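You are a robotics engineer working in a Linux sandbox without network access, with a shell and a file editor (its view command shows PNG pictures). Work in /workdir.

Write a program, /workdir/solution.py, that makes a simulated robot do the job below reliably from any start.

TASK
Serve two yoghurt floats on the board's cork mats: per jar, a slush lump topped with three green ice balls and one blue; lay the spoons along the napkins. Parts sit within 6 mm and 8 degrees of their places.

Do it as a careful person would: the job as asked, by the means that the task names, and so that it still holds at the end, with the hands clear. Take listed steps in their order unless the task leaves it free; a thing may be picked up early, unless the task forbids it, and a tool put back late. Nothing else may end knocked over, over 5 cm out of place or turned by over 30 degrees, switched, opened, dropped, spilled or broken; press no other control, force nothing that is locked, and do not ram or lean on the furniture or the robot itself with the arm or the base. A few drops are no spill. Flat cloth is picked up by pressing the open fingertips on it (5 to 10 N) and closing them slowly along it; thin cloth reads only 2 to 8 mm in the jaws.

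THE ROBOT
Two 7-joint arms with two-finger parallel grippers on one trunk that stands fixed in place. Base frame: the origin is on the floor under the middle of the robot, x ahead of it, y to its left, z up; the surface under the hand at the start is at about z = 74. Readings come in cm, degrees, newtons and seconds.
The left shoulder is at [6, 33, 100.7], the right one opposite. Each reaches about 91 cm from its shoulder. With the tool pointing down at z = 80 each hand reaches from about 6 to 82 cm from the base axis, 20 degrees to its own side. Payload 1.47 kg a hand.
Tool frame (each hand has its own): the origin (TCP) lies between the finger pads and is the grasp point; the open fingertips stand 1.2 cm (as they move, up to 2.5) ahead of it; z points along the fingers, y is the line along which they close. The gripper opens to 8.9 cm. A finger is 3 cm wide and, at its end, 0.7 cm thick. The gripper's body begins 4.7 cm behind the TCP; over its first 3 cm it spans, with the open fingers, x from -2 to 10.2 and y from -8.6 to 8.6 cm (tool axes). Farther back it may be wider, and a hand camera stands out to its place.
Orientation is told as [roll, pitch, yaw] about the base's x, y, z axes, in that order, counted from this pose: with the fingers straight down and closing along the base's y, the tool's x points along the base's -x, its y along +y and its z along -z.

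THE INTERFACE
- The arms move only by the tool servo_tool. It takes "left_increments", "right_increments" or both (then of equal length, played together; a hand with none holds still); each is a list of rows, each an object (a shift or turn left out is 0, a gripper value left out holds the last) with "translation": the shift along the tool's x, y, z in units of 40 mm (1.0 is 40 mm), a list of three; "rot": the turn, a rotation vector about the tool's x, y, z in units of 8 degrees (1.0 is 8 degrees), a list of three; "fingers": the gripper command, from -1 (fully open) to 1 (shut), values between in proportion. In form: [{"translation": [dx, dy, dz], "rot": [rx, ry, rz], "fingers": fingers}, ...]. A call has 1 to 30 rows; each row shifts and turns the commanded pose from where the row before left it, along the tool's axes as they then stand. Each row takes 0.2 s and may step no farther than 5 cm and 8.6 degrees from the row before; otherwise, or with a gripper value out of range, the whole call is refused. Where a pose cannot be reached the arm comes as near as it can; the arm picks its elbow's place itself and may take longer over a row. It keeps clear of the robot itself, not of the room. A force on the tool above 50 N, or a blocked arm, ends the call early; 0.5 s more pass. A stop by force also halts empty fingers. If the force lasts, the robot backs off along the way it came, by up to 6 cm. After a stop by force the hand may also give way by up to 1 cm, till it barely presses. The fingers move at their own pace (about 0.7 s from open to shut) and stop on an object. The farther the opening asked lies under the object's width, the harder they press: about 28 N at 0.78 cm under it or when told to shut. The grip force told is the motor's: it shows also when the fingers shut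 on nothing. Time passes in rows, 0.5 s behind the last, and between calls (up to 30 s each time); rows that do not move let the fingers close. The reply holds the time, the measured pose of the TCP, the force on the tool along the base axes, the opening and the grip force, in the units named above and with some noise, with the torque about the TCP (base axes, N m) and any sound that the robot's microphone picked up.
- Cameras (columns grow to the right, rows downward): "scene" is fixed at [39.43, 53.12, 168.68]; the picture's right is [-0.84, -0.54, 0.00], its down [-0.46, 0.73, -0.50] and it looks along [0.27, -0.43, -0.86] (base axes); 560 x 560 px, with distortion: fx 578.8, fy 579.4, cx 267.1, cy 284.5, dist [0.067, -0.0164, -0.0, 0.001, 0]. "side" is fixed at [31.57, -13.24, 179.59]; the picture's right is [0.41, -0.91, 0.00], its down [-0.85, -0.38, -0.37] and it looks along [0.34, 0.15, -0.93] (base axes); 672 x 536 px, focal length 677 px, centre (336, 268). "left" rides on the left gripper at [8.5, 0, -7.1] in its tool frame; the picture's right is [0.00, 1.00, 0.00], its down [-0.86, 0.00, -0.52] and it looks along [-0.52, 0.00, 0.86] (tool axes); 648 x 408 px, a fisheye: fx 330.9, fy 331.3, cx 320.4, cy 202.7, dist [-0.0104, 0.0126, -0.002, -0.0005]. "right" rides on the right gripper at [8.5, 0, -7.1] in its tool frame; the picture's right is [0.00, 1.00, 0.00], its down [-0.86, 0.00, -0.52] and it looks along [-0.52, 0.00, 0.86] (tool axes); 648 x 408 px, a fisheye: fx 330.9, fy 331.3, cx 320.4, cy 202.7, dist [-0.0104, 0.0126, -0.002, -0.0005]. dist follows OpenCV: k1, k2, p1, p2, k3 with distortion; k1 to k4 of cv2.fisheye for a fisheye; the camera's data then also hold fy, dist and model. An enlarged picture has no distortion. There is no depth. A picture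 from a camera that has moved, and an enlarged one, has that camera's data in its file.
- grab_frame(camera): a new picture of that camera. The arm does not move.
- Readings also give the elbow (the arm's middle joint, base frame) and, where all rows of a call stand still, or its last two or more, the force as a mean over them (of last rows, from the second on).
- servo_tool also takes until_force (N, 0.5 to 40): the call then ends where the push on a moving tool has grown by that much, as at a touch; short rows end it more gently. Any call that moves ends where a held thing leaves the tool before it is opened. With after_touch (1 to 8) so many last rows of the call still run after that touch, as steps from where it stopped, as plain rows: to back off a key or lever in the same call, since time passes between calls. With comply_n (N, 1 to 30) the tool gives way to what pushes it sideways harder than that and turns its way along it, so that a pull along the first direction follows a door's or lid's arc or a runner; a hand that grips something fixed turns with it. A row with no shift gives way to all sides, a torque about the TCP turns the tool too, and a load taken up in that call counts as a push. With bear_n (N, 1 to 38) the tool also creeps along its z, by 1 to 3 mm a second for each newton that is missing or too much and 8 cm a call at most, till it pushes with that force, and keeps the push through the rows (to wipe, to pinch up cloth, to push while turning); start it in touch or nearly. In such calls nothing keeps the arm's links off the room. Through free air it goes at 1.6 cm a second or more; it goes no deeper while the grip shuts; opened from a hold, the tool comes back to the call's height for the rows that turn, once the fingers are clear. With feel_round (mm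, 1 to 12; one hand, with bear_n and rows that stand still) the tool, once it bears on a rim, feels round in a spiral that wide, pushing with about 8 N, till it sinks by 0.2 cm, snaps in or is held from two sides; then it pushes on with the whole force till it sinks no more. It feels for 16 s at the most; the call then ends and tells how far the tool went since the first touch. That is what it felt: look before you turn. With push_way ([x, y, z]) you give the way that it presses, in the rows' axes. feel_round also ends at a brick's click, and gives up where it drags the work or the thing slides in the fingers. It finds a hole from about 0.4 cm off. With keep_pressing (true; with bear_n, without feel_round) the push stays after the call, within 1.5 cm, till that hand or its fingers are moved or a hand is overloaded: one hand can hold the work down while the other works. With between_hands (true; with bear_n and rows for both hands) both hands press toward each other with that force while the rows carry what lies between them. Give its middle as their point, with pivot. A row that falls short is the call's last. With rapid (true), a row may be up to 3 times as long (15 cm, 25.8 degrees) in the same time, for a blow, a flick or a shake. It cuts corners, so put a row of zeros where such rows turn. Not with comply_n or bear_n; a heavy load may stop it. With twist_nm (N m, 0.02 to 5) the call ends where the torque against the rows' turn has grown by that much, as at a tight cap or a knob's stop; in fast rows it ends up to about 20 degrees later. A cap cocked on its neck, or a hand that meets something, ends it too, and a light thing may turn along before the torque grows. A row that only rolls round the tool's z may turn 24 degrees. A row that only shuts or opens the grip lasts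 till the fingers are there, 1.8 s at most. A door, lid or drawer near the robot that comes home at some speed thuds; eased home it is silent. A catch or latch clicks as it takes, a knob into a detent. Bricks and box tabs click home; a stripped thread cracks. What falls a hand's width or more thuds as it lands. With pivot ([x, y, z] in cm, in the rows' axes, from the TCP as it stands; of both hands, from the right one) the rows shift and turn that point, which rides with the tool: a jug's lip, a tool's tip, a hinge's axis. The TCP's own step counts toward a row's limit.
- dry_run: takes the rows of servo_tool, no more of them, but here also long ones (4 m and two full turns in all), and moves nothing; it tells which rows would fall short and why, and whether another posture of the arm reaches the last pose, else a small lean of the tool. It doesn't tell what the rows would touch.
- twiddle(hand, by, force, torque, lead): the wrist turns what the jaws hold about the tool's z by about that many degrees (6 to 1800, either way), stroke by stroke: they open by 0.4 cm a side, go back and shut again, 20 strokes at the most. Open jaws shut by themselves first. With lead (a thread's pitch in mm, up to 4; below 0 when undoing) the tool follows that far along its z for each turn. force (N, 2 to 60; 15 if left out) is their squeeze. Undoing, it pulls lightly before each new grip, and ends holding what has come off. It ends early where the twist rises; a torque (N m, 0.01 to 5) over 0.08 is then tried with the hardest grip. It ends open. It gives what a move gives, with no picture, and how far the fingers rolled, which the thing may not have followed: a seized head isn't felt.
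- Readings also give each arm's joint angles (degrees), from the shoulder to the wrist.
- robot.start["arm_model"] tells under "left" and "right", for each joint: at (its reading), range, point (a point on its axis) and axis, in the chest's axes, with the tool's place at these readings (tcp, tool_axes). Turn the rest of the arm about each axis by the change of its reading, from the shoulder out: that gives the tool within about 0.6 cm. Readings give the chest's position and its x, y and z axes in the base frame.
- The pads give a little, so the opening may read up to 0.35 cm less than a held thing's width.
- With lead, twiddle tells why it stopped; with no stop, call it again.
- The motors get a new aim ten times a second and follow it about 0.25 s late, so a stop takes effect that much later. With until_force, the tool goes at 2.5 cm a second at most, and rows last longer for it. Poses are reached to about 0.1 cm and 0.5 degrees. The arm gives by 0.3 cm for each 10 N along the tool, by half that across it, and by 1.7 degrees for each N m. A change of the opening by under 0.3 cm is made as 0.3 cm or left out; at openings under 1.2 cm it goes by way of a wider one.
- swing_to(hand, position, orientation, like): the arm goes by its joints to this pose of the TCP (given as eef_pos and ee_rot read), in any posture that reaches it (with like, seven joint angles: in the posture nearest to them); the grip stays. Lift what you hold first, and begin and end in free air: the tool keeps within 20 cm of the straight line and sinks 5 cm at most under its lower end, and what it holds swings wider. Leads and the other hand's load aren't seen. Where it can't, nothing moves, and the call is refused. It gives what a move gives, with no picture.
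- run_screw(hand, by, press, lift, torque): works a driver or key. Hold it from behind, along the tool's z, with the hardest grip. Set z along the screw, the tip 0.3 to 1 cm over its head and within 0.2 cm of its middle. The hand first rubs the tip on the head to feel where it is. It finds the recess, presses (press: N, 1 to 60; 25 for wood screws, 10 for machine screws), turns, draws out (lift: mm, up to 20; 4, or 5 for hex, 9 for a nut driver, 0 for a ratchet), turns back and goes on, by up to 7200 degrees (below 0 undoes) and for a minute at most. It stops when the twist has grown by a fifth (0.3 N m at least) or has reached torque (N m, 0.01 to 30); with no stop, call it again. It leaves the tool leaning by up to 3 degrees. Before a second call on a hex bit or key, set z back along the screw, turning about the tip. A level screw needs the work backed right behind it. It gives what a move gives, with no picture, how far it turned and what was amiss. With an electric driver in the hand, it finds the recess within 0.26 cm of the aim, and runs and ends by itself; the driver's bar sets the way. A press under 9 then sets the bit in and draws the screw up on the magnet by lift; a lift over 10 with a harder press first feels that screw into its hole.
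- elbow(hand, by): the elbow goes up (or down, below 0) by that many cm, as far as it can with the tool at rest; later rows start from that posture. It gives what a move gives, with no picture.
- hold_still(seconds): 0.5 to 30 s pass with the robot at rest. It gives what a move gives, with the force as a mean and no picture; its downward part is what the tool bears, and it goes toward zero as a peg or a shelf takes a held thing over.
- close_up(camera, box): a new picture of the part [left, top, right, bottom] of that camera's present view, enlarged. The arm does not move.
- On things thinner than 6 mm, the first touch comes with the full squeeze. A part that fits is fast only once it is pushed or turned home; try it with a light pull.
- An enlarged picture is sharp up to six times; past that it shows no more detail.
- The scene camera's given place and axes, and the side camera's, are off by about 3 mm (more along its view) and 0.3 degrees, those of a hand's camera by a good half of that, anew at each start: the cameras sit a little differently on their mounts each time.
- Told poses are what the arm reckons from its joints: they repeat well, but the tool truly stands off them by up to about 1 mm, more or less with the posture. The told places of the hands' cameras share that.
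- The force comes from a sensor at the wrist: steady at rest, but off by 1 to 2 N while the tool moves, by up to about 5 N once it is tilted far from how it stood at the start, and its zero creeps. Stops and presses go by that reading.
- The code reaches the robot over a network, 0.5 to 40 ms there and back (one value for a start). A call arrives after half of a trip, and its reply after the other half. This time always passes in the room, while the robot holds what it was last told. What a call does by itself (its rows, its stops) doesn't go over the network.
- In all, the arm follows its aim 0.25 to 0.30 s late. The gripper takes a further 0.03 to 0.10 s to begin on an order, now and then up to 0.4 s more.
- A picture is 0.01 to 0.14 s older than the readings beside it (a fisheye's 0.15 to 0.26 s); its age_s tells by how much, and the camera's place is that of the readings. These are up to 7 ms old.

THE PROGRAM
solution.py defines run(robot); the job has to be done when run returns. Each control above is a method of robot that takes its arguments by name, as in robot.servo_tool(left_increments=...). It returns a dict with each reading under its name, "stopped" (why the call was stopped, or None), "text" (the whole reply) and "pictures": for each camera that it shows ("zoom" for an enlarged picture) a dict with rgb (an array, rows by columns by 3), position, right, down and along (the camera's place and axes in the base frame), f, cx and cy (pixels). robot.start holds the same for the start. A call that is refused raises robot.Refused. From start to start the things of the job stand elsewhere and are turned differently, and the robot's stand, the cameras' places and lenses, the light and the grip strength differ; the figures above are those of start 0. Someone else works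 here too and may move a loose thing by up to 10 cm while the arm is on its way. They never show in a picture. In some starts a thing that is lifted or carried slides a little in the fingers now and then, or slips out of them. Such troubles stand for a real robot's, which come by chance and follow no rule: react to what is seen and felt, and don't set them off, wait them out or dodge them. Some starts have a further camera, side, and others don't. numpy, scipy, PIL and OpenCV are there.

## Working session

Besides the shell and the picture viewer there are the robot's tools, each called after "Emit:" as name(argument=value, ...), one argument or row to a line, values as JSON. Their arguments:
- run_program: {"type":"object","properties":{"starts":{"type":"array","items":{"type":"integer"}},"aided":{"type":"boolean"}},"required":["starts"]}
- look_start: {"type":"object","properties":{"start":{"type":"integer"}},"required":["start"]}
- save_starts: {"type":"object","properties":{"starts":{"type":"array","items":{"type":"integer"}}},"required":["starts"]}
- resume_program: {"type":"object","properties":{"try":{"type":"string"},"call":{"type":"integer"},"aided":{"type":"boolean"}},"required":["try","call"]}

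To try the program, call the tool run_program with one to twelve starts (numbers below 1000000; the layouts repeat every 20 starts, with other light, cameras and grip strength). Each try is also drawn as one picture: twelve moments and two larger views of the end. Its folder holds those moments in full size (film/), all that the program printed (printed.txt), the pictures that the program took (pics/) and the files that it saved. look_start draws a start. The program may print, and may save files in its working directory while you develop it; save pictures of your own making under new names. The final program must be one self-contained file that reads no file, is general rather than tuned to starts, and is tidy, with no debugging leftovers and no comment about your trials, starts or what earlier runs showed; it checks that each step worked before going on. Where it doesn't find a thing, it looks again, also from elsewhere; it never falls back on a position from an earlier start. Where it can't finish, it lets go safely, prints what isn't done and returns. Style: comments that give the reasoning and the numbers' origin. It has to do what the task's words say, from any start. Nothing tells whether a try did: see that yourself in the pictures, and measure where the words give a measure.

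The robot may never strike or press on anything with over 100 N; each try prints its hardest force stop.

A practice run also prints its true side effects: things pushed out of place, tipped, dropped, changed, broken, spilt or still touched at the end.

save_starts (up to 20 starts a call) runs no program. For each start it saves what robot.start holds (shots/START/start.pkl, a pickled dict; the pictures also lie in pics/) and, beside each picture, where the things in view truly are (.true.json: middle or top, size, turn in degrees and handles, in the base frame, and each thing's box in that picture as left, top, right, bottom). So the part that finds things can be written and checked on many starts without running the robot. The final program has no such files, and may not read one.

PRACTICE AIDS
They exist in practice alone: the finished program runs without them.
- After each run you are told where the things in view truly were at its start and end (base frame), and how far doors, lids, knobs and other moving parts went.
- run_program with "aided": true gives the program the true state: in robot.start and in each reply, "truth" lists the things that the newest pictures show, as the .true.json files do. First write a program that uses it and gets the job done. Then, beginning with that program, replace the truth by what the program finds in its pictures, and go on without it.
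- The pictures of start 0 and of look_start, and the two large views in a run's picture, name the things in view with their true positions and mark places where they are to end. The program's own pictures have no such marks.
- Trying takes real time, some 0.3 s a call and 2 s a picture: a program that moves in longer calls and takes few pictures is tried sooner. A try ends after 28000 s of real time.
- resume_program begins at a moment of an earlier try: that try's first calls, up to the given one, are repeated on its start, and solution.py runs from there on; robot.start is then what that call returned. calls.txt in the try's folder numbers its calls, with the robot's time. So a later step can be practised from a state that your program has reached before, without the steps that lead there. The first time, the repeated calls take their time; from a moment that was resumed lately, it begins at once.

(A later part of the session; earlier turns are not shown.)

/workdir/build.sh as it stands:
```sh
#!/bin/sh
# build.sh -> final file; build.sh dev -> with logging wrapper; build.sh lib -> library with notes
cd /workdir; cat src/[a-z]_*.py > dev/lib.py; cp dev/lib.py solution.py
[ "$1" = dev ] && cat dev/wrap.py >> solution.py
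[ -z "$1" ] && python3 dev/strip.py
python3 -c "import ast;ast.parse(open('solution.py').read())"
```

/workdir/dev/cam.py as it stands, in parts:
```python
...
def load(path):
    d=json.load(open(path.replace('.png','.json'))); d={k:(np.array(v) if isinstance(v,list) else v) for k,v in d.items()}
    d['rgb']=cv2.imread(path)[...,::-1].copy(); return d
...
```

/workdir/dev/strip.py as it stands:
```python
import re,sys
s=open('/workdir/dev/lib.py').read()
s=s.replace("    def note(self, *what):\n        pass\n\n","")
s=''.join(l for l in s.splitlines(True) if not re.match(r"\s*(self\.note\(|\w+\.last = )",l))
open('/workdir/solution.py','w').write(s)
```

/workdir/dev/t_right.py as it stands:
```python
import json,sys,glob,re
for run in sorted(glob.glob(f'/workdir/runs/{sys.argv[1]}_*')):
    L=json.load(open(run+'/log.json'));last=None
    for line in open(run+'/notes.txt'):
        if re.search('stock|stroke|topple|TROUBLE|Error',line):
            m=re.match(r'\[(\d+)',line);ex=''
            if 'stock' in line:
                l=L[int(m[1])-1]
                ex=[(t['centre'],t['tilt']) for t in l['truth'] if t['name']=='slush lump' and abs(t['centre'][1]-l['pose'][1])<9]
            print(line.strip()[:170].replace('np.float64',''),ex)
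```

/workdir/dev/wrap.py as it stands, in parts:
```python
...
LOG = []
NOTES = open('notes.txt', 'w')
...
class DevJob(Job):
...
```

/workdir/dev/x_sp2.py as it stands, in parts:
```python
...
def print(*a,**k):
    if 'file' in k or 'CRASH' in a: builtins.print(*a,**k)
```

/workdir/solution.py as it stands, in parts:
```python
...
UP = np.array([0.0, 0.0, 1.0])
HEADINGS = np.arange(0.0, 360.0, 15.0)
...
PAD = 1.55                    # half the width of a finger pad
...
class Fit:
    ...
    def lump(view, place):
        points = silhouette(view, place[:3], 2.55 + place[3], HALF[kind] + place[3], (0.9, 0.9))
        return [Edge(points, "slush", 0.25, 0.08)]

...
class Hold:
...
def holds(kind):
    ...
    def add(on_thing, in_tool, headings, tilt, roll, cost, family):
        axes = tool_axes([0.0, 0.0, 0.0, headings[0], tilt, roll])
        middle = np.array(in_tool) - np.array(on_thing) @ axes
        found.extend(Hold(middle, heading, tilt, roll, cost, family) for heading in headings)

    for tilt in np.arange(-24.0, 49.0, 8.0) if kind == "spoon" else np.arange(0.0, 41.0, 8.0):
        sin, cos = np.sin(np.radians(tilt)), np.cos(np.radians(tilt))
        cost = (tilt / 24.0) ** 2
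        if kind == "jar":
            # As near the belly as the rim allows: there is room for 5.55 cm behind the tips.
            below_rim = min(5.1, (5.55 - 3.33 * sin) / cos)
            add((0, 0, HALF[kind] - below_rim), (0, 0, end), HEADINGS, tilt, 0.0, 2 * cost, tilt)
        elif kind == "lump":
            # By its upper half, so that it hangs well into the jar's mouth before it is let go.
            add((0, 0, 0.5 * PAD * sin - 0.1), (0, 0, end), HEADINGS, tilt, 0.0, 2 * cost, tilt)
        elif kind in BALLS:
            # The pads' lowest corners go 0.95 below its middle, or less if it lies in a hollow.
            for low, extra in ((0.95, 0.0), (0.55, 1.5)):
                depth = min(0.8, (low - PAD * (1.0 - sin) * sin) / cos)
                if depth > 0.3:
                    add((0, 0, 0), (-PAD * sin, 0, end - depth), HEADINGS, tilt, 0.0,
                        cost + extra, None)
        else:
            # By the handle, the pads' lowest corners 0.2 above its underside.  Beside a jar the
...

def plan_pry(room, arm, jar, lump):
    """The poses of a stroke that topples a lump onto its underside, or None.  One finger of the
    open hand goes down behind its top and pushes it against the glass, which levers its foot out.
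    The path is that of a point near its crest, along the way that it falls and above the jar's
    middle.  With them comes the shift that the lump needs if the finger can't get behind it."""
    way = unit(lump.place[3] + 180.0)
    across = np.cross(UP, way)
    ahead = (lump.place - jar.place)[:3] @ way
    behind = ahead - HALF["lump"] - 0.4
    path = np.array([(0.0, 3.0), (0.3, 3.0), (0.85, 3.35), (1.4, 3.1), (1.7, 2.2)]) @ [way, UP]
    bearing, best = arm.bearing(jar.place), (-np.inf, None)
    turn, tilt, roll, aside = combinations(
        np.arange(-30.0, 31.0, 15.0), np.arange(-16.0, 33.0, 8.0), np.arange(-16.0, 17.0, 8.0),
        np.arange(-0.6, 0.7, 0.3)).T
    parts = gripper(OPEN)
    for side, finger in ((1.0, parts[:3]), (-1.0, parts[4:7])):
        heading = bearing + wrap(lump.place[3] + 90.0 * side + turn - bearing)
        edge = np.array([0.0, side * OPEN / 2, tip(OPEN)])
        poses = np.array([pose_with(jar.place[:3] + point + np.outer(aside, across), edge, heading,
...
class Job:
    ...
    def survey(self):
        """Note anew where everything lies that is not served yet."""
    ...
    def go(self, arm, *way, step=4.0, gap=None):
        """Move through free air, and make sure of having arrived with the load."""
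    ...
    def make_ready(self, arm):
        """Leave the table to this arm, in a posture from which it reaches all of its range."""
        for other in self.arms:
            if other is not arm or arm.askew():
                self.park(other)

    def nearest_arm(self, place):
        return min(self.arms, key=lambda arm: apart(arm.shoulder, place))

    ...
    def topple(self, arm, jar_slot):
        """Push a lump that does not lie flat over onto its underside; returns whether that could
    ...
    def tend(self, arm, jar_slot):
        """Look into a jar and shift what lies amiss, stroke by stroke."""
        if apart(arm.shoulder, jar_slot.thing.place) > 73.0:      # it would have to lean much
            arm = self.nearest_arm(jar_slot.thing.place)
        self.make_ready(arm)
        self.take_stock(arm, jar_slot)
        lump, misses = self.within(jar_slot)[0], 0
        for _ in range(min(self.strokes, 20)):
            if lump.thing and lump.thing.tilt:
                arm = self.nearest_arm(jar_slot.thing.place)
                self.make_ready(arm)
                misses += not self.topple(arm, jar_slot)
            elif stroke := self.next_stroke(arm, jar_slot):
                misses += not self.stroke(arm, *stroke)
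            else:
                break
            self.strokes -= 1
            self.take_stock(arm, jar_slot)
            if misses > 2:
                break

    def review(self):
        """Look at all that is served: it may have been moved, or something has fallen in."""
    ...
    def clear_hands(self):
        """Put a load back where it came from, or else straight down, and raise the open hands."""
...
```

```bash
cd /workdir && cat > /tmp/t.py <<'EOF'
import sys;sys.path.insert(0,'dev');from ed import *
sub(E_,"""            # By its upper half, so that it hangs well into the jar's mouth before it is let go.
            add((0, 0, 0.5 * PAD * sin - 0.1), (0, 0, end), HEADINGS, tilt, 0.0, 2 * cost, tilt)
""","""            # As high as is safe (its side ends 0.8 above its middle), so that it hangs well into
            # the jar's mouth: the farther it falls, the more it bounces.
            add((0, 0, 0.45), (-PAD * sin, 0, end), HEADINGS, tilt, 0.0, 2 * cost, tilt)
""")
sub(F,"""            if lump.thing and lump.thing.tilt:
                arm = self.nearest_arm(jar_slot.thing.place)
                self.make_ready(arm)
                misses += not self.topple(arm, jar_slot)
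""","""            if lump.thing and lump.thing.tilt:
                if not self.topple(arm, jar_slot):        # the other arm comes from another side
                    arm, misses = self.arms[arm is self.arms[0]], misses + 1
                    self.make_ready(arm)
""")
EOF
python3 /tmp/t.py; cat > dev/x_lumps.py <<'EOF'

def run(robot):
    j = DevJob(robot); slots = j.slots
    j.missing = lambda: [s for s in slots[:4] if s.thing is None]
    j.review = lambda: None
    try: j.run()
    except Exception:
        traceback.print_exc(file=NOTES); print('CRASH', traceback.format_exc()[-300:])
    json.dump(LOG, open('log.json', 'w'))
EOF
./build.sh dev; sed -i 's/^        print("Not done.*$/        pass/' solution.py; cat dev/x_lumps.py >> solution.py; grep -n "count = sum(slot.kind" solution.py
```

```text
1560:            count = sum(slot.kind == kind for slot in self.missing())
```

```bash
cd /workdir && cat > dev/x_lumps.py <<'EOF'

class Stop(Exception): pass
class LumpJob(DevJob):
    def serve(self, slot):
        if self.slots.index(slot) >= 4: raise Stop
        super().serve(slot)
def run(robot):
    try: LumpJob(robot).run()
    except Stop: pass
    except Exception:
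        traceback.print_exc(file=NOTES); print('CRASH', traceback.format_exc()[-300:])
    json.dump(LOG, open('log.json', 'w'))
EOF
./build.sh dev; cat dev/x_lumps.py >> solution.py
```

```text
(no output)
```

Emit:
run_program(
  starts=[2009,169,889,2029,2049,106,826,1014,2034,2002],
  aided=true,
)

```text
start 2009: the program ran to its end; ended at 317 s after 217 calls; force stops 0; side effects: none; picture: runs/065_start2009/film.png
truly, at the start (base frame, cm): serving board middle [61.5, -1.6, 74.9], turned -97.0 degrees; glass jar middle [82.7, 17.2, 78.6], turned 86.0 degrees; slush lump middle [56.2, 30.4, 75.7], turned -125.0 degrees; float spoon middle [71.4, -26.4, 76.1], turned -87.0 degrees; green ice ball middle [39.4, -9.7, 75.2], turned -155.0 degrees; green ice ball middle [50.0, -44.8, 75.2], turned -50.0 degrees; green ice ball middle [31.0, -21.4, 75.2], turned 159.0 degrees; blue ice ball middle [49.7, 7.0, 75.2], turned -97.0 degrees; glass jar middle [84.1, 31.7, 78.6], turned 138.0 degrees; slush lump middle [51.7, 23.9, 75.7], turned -125.0 degrees; float spoon middle [71.6, -31.6, 76.1], turned -87.0 degrees; green ice ball middle [44.7, -18.5, 75.2], turned -91.0 degrees; green ice ball middle [76.0, -19.0, 75.2], turned 168.0 degrees; green ice ball middle [59.7, -43.2, 75.2], turned -35.0 degrees; blue ice ball middle [45.7, -34.8, 75.2], turned -89.0 degrees; ice ball mould middle [55.5, -29.0, 74.4], turned -90.0 degrees
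truly, at the end (base frame, cm): serving board middle [61.5, -1.6, 74.9], turned -97.0 degrees; glass jar middle [60.9, -6.7, 79.8], turned 70.0 degrees; slush lump middle [62.7, 9.3, 79.9], turned -155.0 degrees; float spoon middle [71.4, -26.4, 76.1], turned -87.0 degrees; green ice ball middle [39.4, -9.7, 75.2], turned -155.0 degrees; green ice ball middle [50.0, -44.8, 75.2], turned -50.0 degrees; green ice ball middle [31.0, -21.4, 75.2], turned 159.0 degrees; blue ice ball middle [49.7, 7.0, 75.2], turned -97.0 degrees; glass jar middle [62.8, 9.3, 79.8], turned 108.0 degrees; slush lump middle [60.9, -6.4, 79.9], turned -140.0 degrees; float spoon middle [71.6, -31.6, 76.1], turned -87.0 degrees; green ice ball middle [44.7, -18.5, 75.2], turned -91.0 degrees; green ice ball middle [76.0, -19.0, 75.2], turned 168.0 degrees; green ice ball middle [59.7, -43.2, 75.2], turned -35.0 degrees; blue ice ball middle [45.7, -34.8, 75.2], turned -89.0 degrees; ice ball mould middle [55.5, -29.0, 74.4], turned -90.0 degrees

start 169: the program ran to its end; ended at 304 s after 211 calls; force stops 0; side effects: none; picture: runs/065_start169/film.png
truly, at the start (base frame, cm): serving board middle [61.5, -1.6, 74.9], turned -97.0 degrees; glass jar middle [82.7, 17.2, 78.6], turned 86.0 degrees; slush lump middle [56.2, 30.4, 75.7], turned -125.0 degrees; float spoon middle [71.4, -26.4, 76.1], turned -87.0 degrees; green ice ball middle [39.4, -9.7, 75.2], turned -155.0 degrees; green ice ball middle [50.0, -44.8, 75.2], turned -50.0 degrees; green ice ball middle [31.0, -21.4, 75.2], turned 159.0 degrees; blue ice ball middle [49.7, 7.0, 75.2], turned -97.0 degrees; glass jar middle [84.1, 31.7, 78.6], turned 138.0 degrees; slush lump middle [51.7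, 23.9, 75.7], turned -125.0 degrees; float spoon middle [71.6, -31.6, 76.1], turned -87.0 degrees; green ice ball middle [44.7, -18.5, 75.2], turned -91.0 degrees; green ice ball middle [76.0, -19.0, 75.2], turned 168.0 degrees; green ice ball middle [59.7, -43.2, 75.2], turned -35.0 degrees; blue ice ball middle [45.7, -34.8, 75.2], turned -89.0 degrees; ice ball mould middle [55.5, -29.0, 74.4], turned -90.0 degrees
truly, at the end (base frame, cm): serving board middle [61.5, -1.6, 74.9], turned -97.0 degrees; glass jar middle [61.0, -6.5, 79.8], turned 71.0 degrees; slush lump middle [62.9, 9.4, 79.9], turned -156.0 degrees; float spoon middle [71.4, -26.4, 76.1], turned -87.0 degrees; green ice ball middle [39.4, -9.7, 75.2], turned -155.0 degrees; green ice ball middle [50.0, -44.8, 75.2], turned -50.0 degrees; green ice ball middle [31.0, -21.4, 75.2], turned 159.0 degrees; blue ice ball middle [49.7, 7.0, 75.2], turned -97.0 degrees; glass jar middle [62.9, 9.3, 79.8], turned 104.0 degrees; slush lump middle [61.0, -6.4, 79.9], turned -155.0 degrees; float spoon middle [71.6, -31.6, 76.1], turned -87.0 degrees; green ice ball middle [44.7, -18.5, 75.2], turned -91.0 degrees; green ice ball middle [76.0, -19.0, 75.2], turned 168.0 degrees; green ice ball middle [59.7, -43.2, 75.2], turned -35.0 degrees; blue ice ball middle [45.7, -34.8, 75.2], turned -89.0 degrees; ice ball mould middle [55.5, -29.0, 74.4], turned -90.0 degrees

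start 889: the program ran to its end; ended at 280 s after 198 calls; force stops 0; side effects: none; picture: runs/065_start889/film.png
truly, at the start (base frame, cm): serving board middle [61.5, -1.6, 74.9], turned -97.0 degrees; glass jar middle [82.7, 17.2, 78.6], turned 86.0 degrees; slush lump middle [56.2, 30.4, 75.7], turned -125.0 degrees; float spoon middle [71.4, -26.4, 76.1], turned -87.0 degrees; green ice ball middle [39.4, -9.7, 75.2], turned -155.0 degrees; green ice ball middle [50.0, -44.8, 75.2], turned -50.0 degrees; green ice ball middle [31.0, -21.4, 75.2], turned 159.0 degrees; blue ice ball middle [49.7, 7.0, 75.2], turned -97.0 degrees; glass jar middle [84.1, 31.7, 78.6], turned 138.0 degrees; slush lump middle [51.7, 23.9, 75.7], turned -125.0 degrees; float spoon middle [71.6, -31.6, 76.1], turned -87.0 degrees; green ice ball middle [44.7, -18.5, 75.2], turned -91.0 degrees; green ice ball middle [76.0, -19.0, 75.2], turned 168.0 degrees; green ice ball middle [59.7, -43.2, 75.2], turned -35.0 degrees; blue ice ball middle [45.7, -34.8, 75.2], turned -89.0 degrees; ice ball mould middle [55.5, -29.0, 74.4], turned -90.0 degrees
truly, at the end (base frame, cm): serving board middle [61.5, -1.6, 74.9], turned -97.0 degrees; glass jar middle [60.9, -6.6, 79.8], turned 71.0 degrees; slush lump middle [62.8, 9.5, 79.9], turned -139.0 degrees; float spoon middle [71.4, -26.4, 76.1], turned -87.0 degrees; green ice ball middle [39.4, -9.7, 75.2], turned -155.0 degrees; green ice ball middle [50.0, -44.8, 75.2], turned -50.0 degrees; green ice ball middle [31.0, -21.4, 75.2], turned 159.0 degrees; blue ice ball middle [49.7, 7.0, 75.2], turned -97.0 degrees; glass jar middle [62.8, 9.3, 79.8], turned 108.0 degrees; slush lump middle [60.8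, -6.6, 79.9], turned -152.0 degrees; float spoon middle [71.6, -31.6, 76.1], turned -87.0 degrees; green ice ball middle [44.7, -18.5, 75.2], turned -91.0 degrees; green ice ball middle [76.0, -19.0, 75.2], turned 168.0 degrees; green ice ball middle [59.7, -43.2, 75.2], turned -35.0 degrees; blue ice ball middle [45.7, -34.8, 75.2], turned -89.0 degrees; ice ball mould middle [55.5, -29.0, 74.4], turned -90.0 degrees

start 2029: the program ran to its end; ended at 320 s after 227 calls; force stops 0; side effects: none; picture: runs/065_start2029/film.png
truly, at the start (base frame, cm): serving board middle [61.5, -1.6, 74.9], turned -97.0 degrees; glass jar middle [82.7, 17.2, 78.6], turned 86.0 degrees; slush lump middle [56.2, 30.4, 75.7], turned -125.0 degrees; float spoon middle [71.4, -26.4, 76.1], turned -87.0 degrees; green ice ball middle [39.4, -9.7, 75.2], turned -155.0 degrees; green ice ball middle [50.0, -44.8, 75.2], turned -50.0 degrees; green ice ball middle [31.0, -21.4, 75.2], turned 159.0 degrees; blue ice ball middle [49.7, 7.0, 75.2], turned -97.0 degrees; glass jar middle [84.1, 31.7, 78.6], turned 138.0 degrees; slush lump middle [51.7, 23.9, 75.7], turned -125.0 degrees; float spoon middle [71.6, -31.6, 76.1], turned -87.0 degrees; green ice ball middle [44.7, -18.5, 75.2], turned -91.0 degrees; green ice ball middle [76.0, -19.0, 75.2], turned 168.0 degrees; green ice ball middle [59.7, -43.2, 75.2], turned -35.0 degrees; blue ice ball middle [45.7, -34.8, 75.2], turned -89.0 degrees; ice ball mould middle [55.5, -29.0, 74.4], turned -90.0 degrees
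truly, at the end (base frame, cm): serving board middle [61.5, -1.6, 74.9], turned -97.0 degrees; glass jar middle [61.0, -6.6, 79.8], turned 71.0 degrees; slush lump middle [62.8, 9.4, 79.9], turned -144.0 degrees; float spoon middle [71.4, -26.4, 76.1], turned -87.0 degrees; green ice ball middle [39.4, -9.7, 75.2], turned -155.0 degrees; green ice ball middle [50.0, -44.8, 75.2], turned -50.0 degrees; green ice ball middle [31.0, -21.4, 75.2], turned 159.0 degrees; blue ice ball middle [49.7, 7.0, 75.2], turned -97.0 degrees; glass jar middle [62.8, 9.3, 79.8], turned 108.0 degrees; slush lump middle [60.9, -6.5, 79.9], turned -154.0 degrees; float spoon middle [71.6, -31.6, 76.1], turned -87.0 degrees; green ice ball middle [44.7, -18.5, 75.2], turned -91.0 degrees; green ice ball middle [76.0, -19.0, 75.2], turned 168.0 degrees; green ice ball middle [59.7, -43.2, 75.2], turned -35.0 degrees; blue ice ball middle [45.7, -34.8, 75.2], turned -89.0 degrees; ice ball mould middle [55.5, -29.0, 74.4], turned -90.0 degrees

start 2049: the program ran to its end; ended at 283 s after 194 calls; force stops 0; side effects: none; picture: runs/065_start2049/film.png
truly, at the start (base frame, cm): serving board middle [61.5, -1.6, 74.9], turned -97.0 degrees; glass jar middle [82.7, 17.1, 78.6], turned 86.0 degrees; slush lump middle [56.2, 30.4, 75.7], turned -125.0 degrees; float spoon middle [71.4, -26.5, 76.1], turned -87.0 degrees; green ice ball middle [39.4, -9.7, 75.2], turned -155.0 degrees; green ice ball middle [50.0, -44.8, 75.2], turned -50.0 degrees; green ice ball middle [31.0, -21.4, 75.2], turned 158.0 degrees; blue ice ball middle [49.7, 7.0, 75.2], turned -97.0 degrees; glass jar middle [84.2, 31.7, 78.6], turned 138.0 degrees; slush lump middle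 [51.7, 23.8, 75.7], turned -125.0 degrees; float spoon middle [71.6, -31.6, 76.1], turned -87.0 degrees; green ice ball middle [44.7, -18.5, 75.2], turned -91.0 degrees; green ice ball middle [76.0, -19.0, 75.2], turned 168.0 degrees; green ice ball middle [59.7, -43.2, 75.2], turned -35.0 degrees; blue ice ball middle [45.7, -34.9, 75.2], turned -89.0 degrees; ice ball mould middle [55.5, -29.0, 74.4], turned -90.0 degrees
truly, at the end (base frame, cm): serving board middle [61.5, -1.6, 74.9], turned -97.0 degrees; glass jar middle [61.0, -6.6, 79.8], turned 71.0 degrees; slush lump middle [62.7, 9.5, 79.9], turned -133.0 degrees; float spoon middle [71.4, -26.5, 76.1], turned -87.0 degrees; green ice ball middle [39.4, -9.7, 75.2], turned -155.0 degrees; green ice ball middle [50.0, -44.8, 75.2], turned -50.0 degrees; green ice ball middle [31.0, -21.4, 75.2], turned 158.0 degrees; blue ice ball middle [49.7, 7.0, 75.2], turned -97.0 degrees; glass jar middle [62.7, 9.4, 79.8], turned 108.0 degrees; slush lump middle [61.0, -6.5, 79.9], turned -146.0 degrees; float spoon middle [71.6, -31.6, 76.1], turned -87.0 degrees; green ice ball middle [44.7, -18.5, 75.2], turned -91.0 degrees; green ice ball middle [76.0, -19.0, 75.2], turned 168.0 degrees; green ice ball middle [59.7, -43.2, 75.2], turned -35.0 degrees; blue ice ball middle [45.7, -34.9, 75.2], turned -89.0 degrees; ice ball mould middle [55.5, -29.0, 74.4], turned -90.0 degrees

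start 106: the program ran to its end; ended at 304 s after 219 calls; force stops 0; side effects: none; picture: runs/065_start106/film.png
truly, at the start (base frame, cm): serving board middle [43.5, 2.9, 74.9], turned 10.0 degrees; glass jar middle [57.3, 42.0, 78.6], turned -148.0 degrees; slush lump middle [58.8, 28.7, 75.7], turned -54.0 degrees; float spoon middle [70.8, -23.1, 76.1], turned -81.0 degrees; green ice ball middle [66.9, -8.2, 75.2], turned -153.0 degrees; green ice ball middle [51.1, -11.8, 75.2], turned 31.0 degrees; green ice ball middle [33.7, -27.9, 75.2], turned -101.0 degrees; blue ice ball middle [48.9, -42.2, 75.2], turned 130.0 degrees; glass jar middle [75.9, 15.7, 78.6], turned 85.0 degrees; slush lump middle [63.5, 22.2, 75.7], turned -54.0 degrees; float spoon middle [71.7, -28.2, 76.1], turned -81.0 degrees; green ice ball middle [44.5, -21.5, 75.2], turned -67.0 degrees; green ice ball middle [51.4, -31.1, 75.7], turned -2.0 degrees; green ice ball middle [73.7, -14.5, 75.2], turned -89.0 degrees; blue ice ball middle [61.1, -46.7, 75.2], turned -144.0 degrees; ice ball mould middle [53.7, -28.8, 74.4], turned -86.0 degrees
truly, at the end (base frame, cm): serving board middle [43.5, 2.9, 74.9], turned 10.0 degrees; glass jar middle [32.6, 1.2, 79.8], turned 152.0 degrees; slush lump middle [32.5, 1.2, 79.9], turned -100.0 degrees; float spoon middle [70.8, -23.1, 76.1], turned -81.0 degrees; green ice ball middle [66.9, -8.2, 75.2], turned -153.0 degrees; green ice ball middle [51.1, -11.8, 75.2], turned 31.0 degrees; green ice ball middle [33.7, -27.9, 75.2], turned -101.0 degrees; blue ice ball middle [48.9, -42.2, 75.2], turned 130.0 degrees; glass jar middle [48.4, 4.0, 79.8], turned 71.0 degrees; slush lump middle [48.4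, 3.9, 79.9], turned -74.0 degrees; float spoon middle [71.7, -28.2, 76.1], turned -81.0 degrees; green ice ball middle [44.5, -21.5, 75.2], turned -67.0 degrees; green ice ball middle [51.4, -31.1, 75.7], turned -2.0 degrees; green ice ball middle [73.7, -14.5, 75.2], turned -89.0 degrees; blue ice ball middle [61.1, -46.7, 75.2], turned -144.0 degrees; slush dish middle [61.1, 25.5, 74.4], turned -54.0 degrees

start 826: the program ran to its end; ended at 339 s after 237 calls; force stops 0; side effects: none; picture: runs/065_start826/film.png
truly, at the start (base frame, cm): serving board middle [43.5, 2.9, 74.9], turned 10.0 degrees; glass jar middle [57.3, 42.0, 78.6], turned -148.0 degrees; slush lump middle [58.8, 28.7, 75.7], turned -54.0 degrees; float spoon middle [70.8, -23.1, 76.1], turned -81.0 degrees; green ice ball middle [66.9, -8.2, 75.2], turned -153.0 degrees; green ice ball middle [51.1, -11.8, 75.2], turned 31.0 degrees; green ice ball middle [33.7, -27.9, 75.2], turned -101.0 degrees; blue ice ball middle [48.9, -42.2, 75.2], turned 130.0 degrees; glass jar middle [75.9, 15.7, 78.6], turned 85.0 degrees; slush lump middle [63.5, 22.2, 75.7], turned -54.0 degrees; float spoon middle [71.7, -28.2, 76.1], turned -81.0 degrees; green ice ball middle [44.5, -21.5, 75.2], turned -67.0 degrees; green ice ball middle [51.4, -31.1, 75.7], turned -2.0 degrees; green ice ball middle [73.7, -14.5, 75.2], turned -89.0 degrees; blue ice ball middle [61.1, -46.7, 75.2], turned -144.0 degrees; slush dish middle [61.1, 25.5, 74.4], turned -54.0 degrees
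truly, at the end (base frame, cm): serving board middle [43.5, 2.9, 74.9], turned 10.0 degrees; glass jar middle [32.6, 1.1, 79.8], turned 152.0 degrees; slush lump middle [48.4, 3.9, 79.9], turned -80.0 degrees; float spoon middle [70.8, -23.1, 76.1], turned -81.0 degrees; green ice ball middle [66.9, -8.2, 75.2], turned -153.0 degrees; green ice ball middle [51.1, -11.8, 75.2], turned 31.0 degrees; green ice ball middle [33.7, -27.9, 75.2], turned -101.0 degrees; blue ice ball middle [48.9, -42.2, 75.2], turned 130.0 degrees; glass jar middle [48.4, 3.9, 79.8], turned 70.0 degrees; slush lump middle [32.4, 1.0, 79.9], turned -94.0 degrees; float spoon middle [71.7, -28.2, 76.1], turned -81.0 degrees; green ice ball middle [44.5, -21.5, 75.2], turned -67.0 degrees; green ice ball middle [51.4, -31.1, 75.7], turned -2.0 degrees; green ice ball middle [73.7, -14.5, 75.2], turned -89.0 degrees; blue ice ball middle [61.1, -46.7, 75.2], turned -144.0 degrees; slush dish middle [61.1, 25.4, 74.4], turned -54.0 degrees
Looking again: the lump is not in the fingers.

start 1014: the program ran to its end; ended at 276 s after 198 calls; force stops 0; side effects: none; picture: runs/065_start1014/film.png
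truly, at the start (base frame, cm): serving board middle [56.5, 8.9, 74.9], turned 0.0 degrees; glass jar middle [72.3, 36.0, 78.6], turned -90.0 degrees; slush lump middle [58.6, 30.6, 75.7], turned -82.0 degrees; float spoon middle [77.5, -26.5, 76.1], turned -77.0 degrees; green ice ball middle [63.7, -9.4, 75.2], turned -178.0 degrees; green ice ball middle [37.0, -38.3, 75.2], turned 30.0 degrees; green ice ball middle [76.3, -20.1, 75.2], turned 32.0 degrees; blue ice ball middle [38.2, -32.8, 75.2], turned 59.0 degrees; glass jar middle [78.6, 23.4, 78.6], turned 50.0 degrees; slush lump middle [59.8, 22.7, 75.7], turned -82.0 degrees; float spoon middle [78.7, -31.5, 76.1], turned -77.0 degrees; green ice ball middle [80.2, -8.7, 75.2], turned -130.0 degrees; green ice ball middle [69.8, -42.5, 75.2], turned -46.0 degrees; green ice ball middle [52.6, -40.0, 75.2], turned -51.0 degrees; blue ice ball middle [78.8, -3.7, 75.2], turned 67.0 degrees; slush dish middle [59.2, 26.6, 74.4], turned -82.0 degrees
truly, at the end (base frame, cm): serving board middle [56.5, 8.9, 74.9], turned 0.0 degrees; glass jar middle [45.5, 8.8, 79.8], turned -121.0 degrees; slush lump middle [61.5, 8.9, 79.9], turned -114.0 degrees; float spoon middle [77.5, -26.5, 76.1], turned -77.0 degrees; green ice ball middle [63.7, -9.4, 75.2], turned -178.0 degrees; green ice ball middle [37.0, -38.3, 75.2], turned 30.0 degrees; green ice ball middle [76.3, -20.1, 75.2], turned 32.0 degrees; blue ice ball middle [38.2, -32.8, 75.2], turned 59.0 degrees; glass jar middle [61.6, 8.9, 79.8], turned 35.0 degrees; slush lump middle [45.4, 8.7, 79.9], turned -81.0 degrees; float spoon middle [78.7, -31.5, 76.1], turned -77.0 degrees; green ice ball middle [80.2, -8.7, 75.2], turned -130.0 degrees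; green ice ball middle [69.8, -42.5, 75.2], turned -46.0 degrees; green ice ball middle [52.6, -40.0, 75.2], turned -51.0 degrees; blue ice ball middle [78.8, -3.7, 75.2], turned 67.0 degrees; slush dish middle [59.2, 26.6, 74.4], turned -82.0 degrees

start 2034: the program ran to its end; ended at 361 s after 258 calls; force stops 0; side effects: none; picture: runs/065_start2034/film.png
truly, at the start (base frame, cm): serving board middle [56.5, 8.9, 74.9], turned 0.0 degrees; glass jar middle [72.3, 36.0, 78.6], turned -90.0 degrees; slush lump middle [58.6, 30.6, 75.7], turned -82.0 degrees; float spoon middle [77.5, -26.5, 76.1], turned -77.0 degrees; green ice ball middle [63.7, -9.4, 75.2], turned -178.0 degrees; green ice ball middle [37.0, -38.3, 75.2], turned 30.0 degrees; green ice ball middle [76.3, -20.1, 75.2], turned 32.0 degrees; blue ice ball middle [38.2, -32.8, 75.2], turned 59.0 degrees; glass jar middle [78.6, 23.4, 78.6], turned 50.0 degrees; slush lump middle [59.8, 22.7, 75.7], turned -82.0 degrees; float spoon middle [78.7, -31.5, 76.1], turned -77.0 degrees; green ice ball middle [80.2, -8.7, 75.2], turned -130.0 degrees; green ice ball middle [69.8, -42.5, 75.2], turned -46.0 degrees; green ice ball middle [52.6, -40.0, 75.2], turned -51.0 degrees; blue ice ball middle [78.8, -3.7, 75.2], turned 67.0 degrees; ice ball mould middle [60.5, -29.0, 74.4], turned -90.0 degrees
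truly, at the end (base frame, cm): serving board middle [56.5, 8.9, 74.9], turned 0.0 degrees; glass jar middle [45.6, 8.9, 79.8], turned -124.0 degrees; slush lump middle [61.5, 9.2, 79.9], turned -99.0 degrees; float spoon middle [77.5, -26.5, 76.1], turned -77.0 degrees; green ice ball middle [63.7, -9.4, 75.2], turned -178.0 degrees; green ice ball middle [37.0, -38.3, 75.2], turned 30.0 degrees; green ice ball middle [76.3, -20.1, 75.2], turned 32.0 degrees; blue ice ball middle [38.2, -32.8, 75.2], turned 59.0 degrees; glass jar middle [61.5, 8.9, 79.8], turned 20.0 degrees; slush lump middle [45.6, 9.0, 79.9], turned -90.0 degrees; float spoon middle [78.7, -31.5, 76.1], turned -77.0 degrees; green ice ball middle [80.2, -8.7, 75.2], turned -130.0 degrees; green ice ball middle [69.8, -42.5, 75.2], turned -46.0 degrees; green ice ball middle [52.6, -40.0, 75.2], turned -51.0 degrees; blue ice ball middle [78.8, -3.7, 75.2], turned 67.0 degrees; slush dish middle [59.2, 26.6, 74.4], turned -82.0 degrees
Looking again: the jar is not in the fingers.

start 2002: the program ran to its end; ended at 275 s after 191 calls; force stops 0; side effects: none; picture: runs/065_start2002/film.png
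truly, at the start (base frame, cm): serving board middle [65.3, 1.7, 74.9], turned -178.0 degrees; glass jar middle [61.3, 22.7, 78.6], turned -52.0 degrees; slush lump middle [37.6, 32.0, 75.7], turned -77.0 degrees; float spoon middle [75.5, -23.3, 76.1], turned -91.0 degrees; green ice ball middle [77.5, -10.4, 75.2], turned 55.0 degrees; green ice ball middle [69.7, -9.8, 75.2], turned 2.0 degrees; green ice ball middle [45.1, -33.2, 75.2], turned 90.0 degrees; blue ice ball middle [44.3, -4.3, 75.2], turned 120.0 degrees; glass jar middle [74.4, 24.4, 78.6], turned -44.0 degrees; slush lump middle [39.4, 24.3, 75.7], turned -77.0 degrees; float spoon middle [75.3, -28.5, 76.1], turned -91.0 degrees; green ice ball middle [46.1, -8.8, 75.2], turned -169.0 degrees; green ice ball middle [39.4, 10.9, 75.2], turned 152.0 degrees; green ice ball middle [41.2, -19.3, 75.2], turned -64.0 degrees; blue ice ball middle [62.8, -11.1, 75.2], turned 61.0 degrees; slush dish middle [38.5, 28.1, 74.4], turned -77.0 degrees
truly, at the end (base frame, cm): serving board middle [65.3, 1.7, 74.9], turned -178.0 degrees; glass jar middle [76.3, 2.1, 79.8], turned -67.0 degrees; slush lump middle [60.2, 1.8, 79.9], turned -84.0 degrees; float spoon middle [75.5, -23.3, 76.1], turned -91.0 degrees; green ice ball middle [77.5, -10.4, 75.2], turned 55.0 degrees; green ice ball middle [69.7, -9.8, 75.2], turned 2.0 degrees; green ice ball middle [45.1, -33.2, 75.2], turned 90.0 degrees; blue ice ball middle [44.3, -4.3, 75.2], turned 120.0 degrees; glass jar middle [60.3, 1.7, 79.8], turned -75.0 degrees; slush lump middle [76.4, 2.0, 79.9], turned -36.0 degrees; float spoon middle [75.3, -28.5, 76.1], turned -91.0 degrees; green ice ball middle [46.1, -8.8, 75.2], turned -169.0 degrees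; green ice ball middle [39.4, 10.9, 75.2], turned 152.0 degrees; green ice ball middle [41.2, -19.3, 75.2], turned -64.0 degrees; blue ice ball middle [62.8, -11.1, 75.2], turned 61.0 degrees; slush dish middle [38.5, 28.1, 74.4], turned -77.0 degrees
```

```bash
cd /workdir/dev && python3 drops.py 65; python3 t_right.py 065 | grep -v "stock\|stroke True" | head -30
```

```text
20
tilt -0.0 19 bad 2 off mean 0.72 mean xy [ 0.   -0.07] sd [0.51 0.55] at [-0.01  0.06  4.36] [0.06 0.05 0.12]
tilt 16.0 1 bad 0 off mean 0.98 mean xy [ 0.79 -0.58] sd [0. 0.] at [0.03 0.06 4.72] [0. 0. 0.]
065_start2009 [-0.1  16.   16.   -0.04 -0.04  2.76  4.68  5.8   0.01  0.01  4.34 -0.33  0.97  1.1  44.  ]
065_start2029 [ 0.5  15.9  16.    0.01 -0.09  2.79  4.68  6.6  -0.    0.07  4.3  -0.17 -0.91  1.2  84.  ]
[27 t262] topple [(264, 45.0)] (array([-6.43,  0.  ,  8.  ]), array([0.02, 0.2 , 0.  ])) 
[29 t271] topple [(246, 90.0), (247, 90.0), (246, 90.0)] (array([-23.68,   0.  ,   0.  ]), array([0.55, 1.25, 0.  ])) 
[29 t289] stroke on crest 0.61 
TROUBLE the jar is not in the fingers 
TROUBLE the lump is not in the fingers 
```

```bash
cd /workdir/dev && grep -B6 -A3 TROUBLE ../runs/065_start826/notes.txt | cut -c1-200; for r in ../runs/065_*; do python3 - $r <<'EOF'
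import json,sys
L=json.load(open(sys.argv[1]+'/log.json'))
print(sys.argv[1][-4:],[t['tilt'] for t in L[-1]['truth'] if t['name']=='slush lump'],end='; ')
EOF
done; grep -h "took" ../runs/065_*/notes.txt | awk '$(NF-1)>4 && $(NF-1)<5.5 {printf "%s/%s ", $(NF-1),$NF}'
```

```text
[21 t189] release [ 32.62   1.13  86.93 -45.1    0.    -0.  ] 4.73 8.1 [-0.2 -0.1 -0.7]
[22 t194] rim [-0.02 -0.01] 0.97 1.0
[22 t194] stock [-0.16 -0.07] off 0.17 []
[22 t194] plan lump in jar 2 left [58.76 28.72 75.75  0.03] 0.0 0.0 0.0 -0.0
[24 t209] took [58.84 28.71 75.75  0.  ] [0.02 0.   2.68] 4.73 8.5
   servo: stopped in row 5 (left hand): the held thing left the tool; the commanded pose is now the measured one [] 211.1
TROUBLE the lump is not in the fingers
[24 t211] clear 4.47 8.87 
[32 t243] survey [43.45  2.97 75.7  10.26] [2, 1, 6, 2, 2]
[33 t256] board [-0.   -0.07  0.   -0.07] 0.99 0.21
1014 [0, 0]; t106 [0, 0]; t169 [0, 0]; 2002 [0, 0]; 2009 [0, 0]; 2029 [0, 0]; 2034 [0, 0]; 2049 [0, 0]; t826 [0, 0]; t889 [0, 0]; 4.72/5.0 4.75/4.6 4.76/5.2 4.76/5.7 4.8/5.8 4.72/4.7 4.72/6.2 4.72/6.2 4.8/7.0 4.72/5.9 4.76/9.1 4.68/6.6 4.73/5.2 4.76/6.1 4.77/6.2 4.71/4.0 4.73/8.4 4.73/8.5 4.73/7.4 4.77/8.4 4.67/5.8 
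```

```bash
cd /workdir && grep -H -B2 "TROUBLE" runs/0[45]*_start826/notes.txt | cut -c1-170 | head -8; cat > dev/x_right.py <<'EOF'

def run(robot):
    j = DevJob(robot); j.strokes = 12
    try:
        j.clear_hands(); j.survey(); j.review()
    except Exception:
        traceback.print_exc(file=NOTES); print('CRASH', traceback.format_exc()[-300:])
    json.dump(LOG, open('log.json', 'w'))
EOF
./build.sh dev; cat dev/x_right.py >> solution.py
```

```text
(no output)
```

Emit:
resume_program(
  try="runs/061_start2002",
  call=134,
  aided=true,
)

```text
start 2002: the program ran to its end; ended at 416 s after 128 calls; force stops 0; side effects: none; picture: runs/066_start2002/film.png
truly, at the start (base frame, cm): serving board middle [65.3, 1.7, 74.9], turned -178.0 degrees; glass jar middle [61.3, 22.7, 78.6], turned -52.0 degrees; slush lump middle [37.6, 32.0, 75.7], turned -77.0 degrees; float spoon middle [75.5, -23.3, 76.1], turned -91.0 degrees; green ice ball middle [77.5, -10.4, 75.2], turned 55.0 degrees; green ice ball middle [69.7, -9.8, 75.2], turned 2.0 degrees; green ice ball middle [45.1, -33.2, 75.2], turned 90.0 degrees; blue ice ball middle [44.3, -4.3, 75.2], turned 120.0 degrees; glass jar middle [74.4, 24.4, 78.6], turned -44.0 degrees; slush lump middle [39.4, 24.3, 75.7], turned -77.0 degrees; float spoon middle [75.3, -28.5, 76.1], turned -91.0 degrees; green ice ball middle [46.1, -8.8, 75.2], turned -169.0 degrees; green ice ball middle [39.4, 10.9, 75.2], turned 152.0 degrees; green ice ball middle [41.2, -19.3, 75.2], turned -64.0 degrees; blue ice ball middle [62.8, -11.1, 75.2], turned 61.0 degrees; slush dish middle [38.5, 28.1, 74.4], turned -77.0 degrees
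truly, at the end (base frame, cm): serving board middle [65.3, 1.7, 74.9], turned -178.0 degrees; glass jar middle [76.2, 2.1, 79.8], turned -66.0 degrees; slush lump middle [37.6, 32.0, 75.7], turned -77.0 degrees; float spoon middle [75.5, -23.3, 76.1], turned -91.0 degrees; green ice ball middle [77.5, -10.4, 75.2], turned 55.0 degrees; green ice ball middle [69.7, -9.8, 75.2], turned 2.0 degrees; green ice ball middle [45.1, -33.2, 75.2], turned 90.0 degrees; blue ice ball middle [44.3, -4.3, 75.2], turned 120.0 degrees; glass jar middle [60.3, 1.6, 79.8], turned -74.0 degrees; slush lump middle [77.2, 1.7, 80.9], turned -30.0 degrees; float spoon middle [75.3, -28.5, 76.1], turned -91.0 degrees; green ice ball middle [46.1, -8.8, 75.2], turned -169.0 degrees; green ice ball middle [39.4, 10.9, 75.2], turned 152.0 degrees; green ice ball middle [41.2, -19.3, 75.2], turned -64.0 degrees; blue ice ball middle [62.8, -11.1, 75.2], turned 61.0 degrees; ice ball mould middle [55.5, -24.0, 74.4], turned -90.0 degrees
```

```bash
cd /workdir/dev && python3 t_right.py 066
```

```text
[10 t233] stock [ 0.69 -0.56] off 0.89 [((155.06106091303042), 57.0)] [([77.0, 1.6, 80.9], 50)]
[10 t233] topple [(155, 57.0)] None 
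[11 t247] stock [ 0.68 -0.56] off 0.88 [((155.8866461564641), 57.0)] [([77.0, 1.6, 80.9], 50)]
[11 t247] topple [(156, 57.0)] (array([35.89, 24.  , -8.  ]), array([ 0.18, -0.08,  0.  ])) 
[11 t269] stroke stopped [ 1.85 -0.79  0.09 -0.19  0.2   0.3 ] 
[12 t277] stock [ 0.93 -0.59] off 1.1 [((155.2058984534683), 35.0)] [([77.1, 1.6, 80.9], 44)]
[12 t277] topple [(155, 35.0)] (array([50.21, 32.  ,  0.  ]), array([ 0.18, -0.08,  0.  ])) 
[12 t297] stroke stopped [ 1.82 -0.72  0.24 -0.01  0.    0.1 ] 
[13 t306] stock [ 0.97 -0.56] off 1.12 [((163.16634496999552), 35.0)] [([77.1, 1.6, 80.9], 45)]
[13 t306] topple [(163, 35.0)] (array([43.17, 24.  , -8.  ]), array([ 0.19, -0.06,  0.  ])) 
[13 t332] stroke stopped [ 1.92 -0.53  0.12 -0.07 -0.1   0.2 ] 
[14 t340] stock [ 0.77 -0.38] off 0.86 [((150.5365108136822), 57.0)] [([77.2, 1.7, 80.9], 46)]
[14 t340] topple [(151, 57.0)] (array([ 60.54,  24.  , -16.  ]), array([ 0.17, -0.1 ,  0.  ])) 
[14 t367] stroke stopped [ 1.68 -0.9   0.21 -0.04  0.3   0.4 ] 
[15 t375] stock [ 1.05 -0.41] off 1.13 [((176.8404144177114), 35.0)] [([77.2, 1.7, 80.9], 46)]
[15 t375] topple [(177, 35.0)] None 
[16 t388] stock [ 1.05 -0.4 ] off 1.12 [((174.42324199629635), 35.0)] [([77.2, 1.7, 80.9], 46)]
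[16 t388] topple [(174, 35.0)] None 
[17 t400] stock [ 0.79 -0.28] off 0.84 [((159.2234753033968), 57.0)] [([77.2, 1.7, 80.9], 46)]
[19 t416] stock off [] [([77.2, 1.7, 80.9], 46)]
```

```bash
cd /workdir
cat > /tmp/t.py <<'EOF'
import sys;sys.path.insert(0,'dev');from ed import *
sub(E_,"""    path = np.array([(0.0, 3.0), (0.3, 3.0), (0.85, 3.35), (1.4, 3.1), (1.7, 2.2)]) @ [way, UP]
""","""    path = np.array(PRY_STANDING if lump.tilt > 60.0 else PRY_LEANING) @ [way, UP]
""")
sub(E_,"""def plan_pry(""","""PRY_STANDING = ((0.0, 3.0), (0.3, 3.0), (0.85, 3.35), (1.4, 3.1), (1.7, 2.2))
PRY_LEANING = ((0.0, 2.7), (0.8, 2.7), (1.6, 3.3), (2.1, 3.8))


def plan_pry(""")
EOF
python3 /tmp/t.py; ./build.sh dev; sed -i 's/j.strokes = 12/j.strokes = 6/' dev/x_right.py; cat dev/x_right.py >> solution.py
```

```text
(no output)
```

Emit:
resume_program(
  try="runs/061_start2002",
  call=134,
  aided=true,
)

```text
start 2002: the program ran to its end; ended at 288 s after 58 calls; force stops 0; side effects: none; picture: runs/067_start2002/film.png
truly, at the start (base frame, cm): serving board middle [65.3, 1.7, 74.9], turned -178.0 degrees; glass jar middle [61.3, 22.7, 78.6], turned -52.0 degrees; slush lump middle [37.6, 32.0, 75.7], turned -77.0 degrees; float spoon middle [75.5, -23.3, 76.1], turned -91.0 degrees; green ice ball middle [77.5, -10.4, 75.2], turned 55.0 degrees; green ice ball middle [69.7, -9.8, 75.2], turned 2.0 degrees; green ice ball middle [45.1, -33.2, 75.2], turned 90.0 degrees; blue ice ball middle [44.3, -4.3, 75.2], turned 120.0 degrees; glass jar middle [74.4, 24.4, 78.6], turned -44.0 degrees; slush lump middle [39.4, 24.3, 75.7], turned -77.0 degrees; float spoon middle [75.3, -28.5, 76.1], turned -91.0 degrees; green ice ball middle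 [46.1, -8.8, 75.2], turned -169.0 degrees; green ice ball middle [39.4, 10.9, 75.2], turned 152.0 degrees; green ice ball middle [41.2, -19.3, 75.2], turned -64.0 degrees; blue ice ball middle [62.8, -11.1, 75.2], turned 61.0 degrees; slush dish middle [38.5, 28.1, 74.4], turned -77.0 degrees
truly, at the end (base frame, cm): serving board middle [65.3, 1.7, 74.9], turned -178.0 degrees; glass jar middle [76.2, 2.2, 79.8], turned -67.0 degrees; slush lump middle [37.6, 32.0, 75.7], turned -77.0 degrees; float spoon middle [75.5, -23.3, 76.1], turned -91.0 degrees; green ice ball middle [77.5, -10.4, 75.2], turned 55.0 degrees; green ice ball middle [69.7, -9.8, 75.2], turned 2.0 degrees; green ice ball middle [45.1, -33.2, 75.2], turned 90.0 degrees; blue ice ball middle [44.3, -4.3, 75.2], turned 120.0 degrees; glass jar middle [60.3, 1.6, 79.8], turned -74.0 degrees; slush lump middle [77.0, 1.6, 80.9], turned -36.0 degrees; float spoon middle [75.3, -28.5, 76.1], turned -91.0 degrees; green ice ball middle [46.1, -8.8, 75.2], turned -169.0 degrees; green ice ball middle [39.4, 10.9, 75.2], turned 152.0 degrees; green ice ball middle [41.2, -19.3, 75.2], turned -64.0 degrees; blue ice ball middle [62.8, -11.1, 75.2], turned 61.0 degrees; ice ball mould middle [55.5, -24.0, 74.4], turned -90.0 degrees
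```

```bash
cd /workdir/dev && python3 t_right.py 067
```

```text
[10 t233] stock [ 0.84 -0.64] off 1.06 [((155.58644247572542), 45.0)] [([77.0, 1.6, 80.9], 50)]
[10 t233] topple [(156, 45.0)] None 
[11 t246] stock [ 0.96 -0.69] off 1.19 [((147.85644131919318), 35.0)] [([77.0, 1.6, 80.9], 50)]
[11 t246] topple [(148, 35.0)] None 
[12 t259] stock [ 0.68 -0.55] off 0.87 [((156.2589823438821), 57.0)] [([77.0, 1.6, 80.9], 50)]
[12 t259] topple [(156, 57.0)] None 
[13 t271] stock [ 0.95 -0.7 ] off 1.18 [((145.98039204885106), 35.0)] [([77.0, 1.6, 80.9], 50)]
[15 t288] stock off [] [([77.0, 1.6, 80.9], 50)]
```

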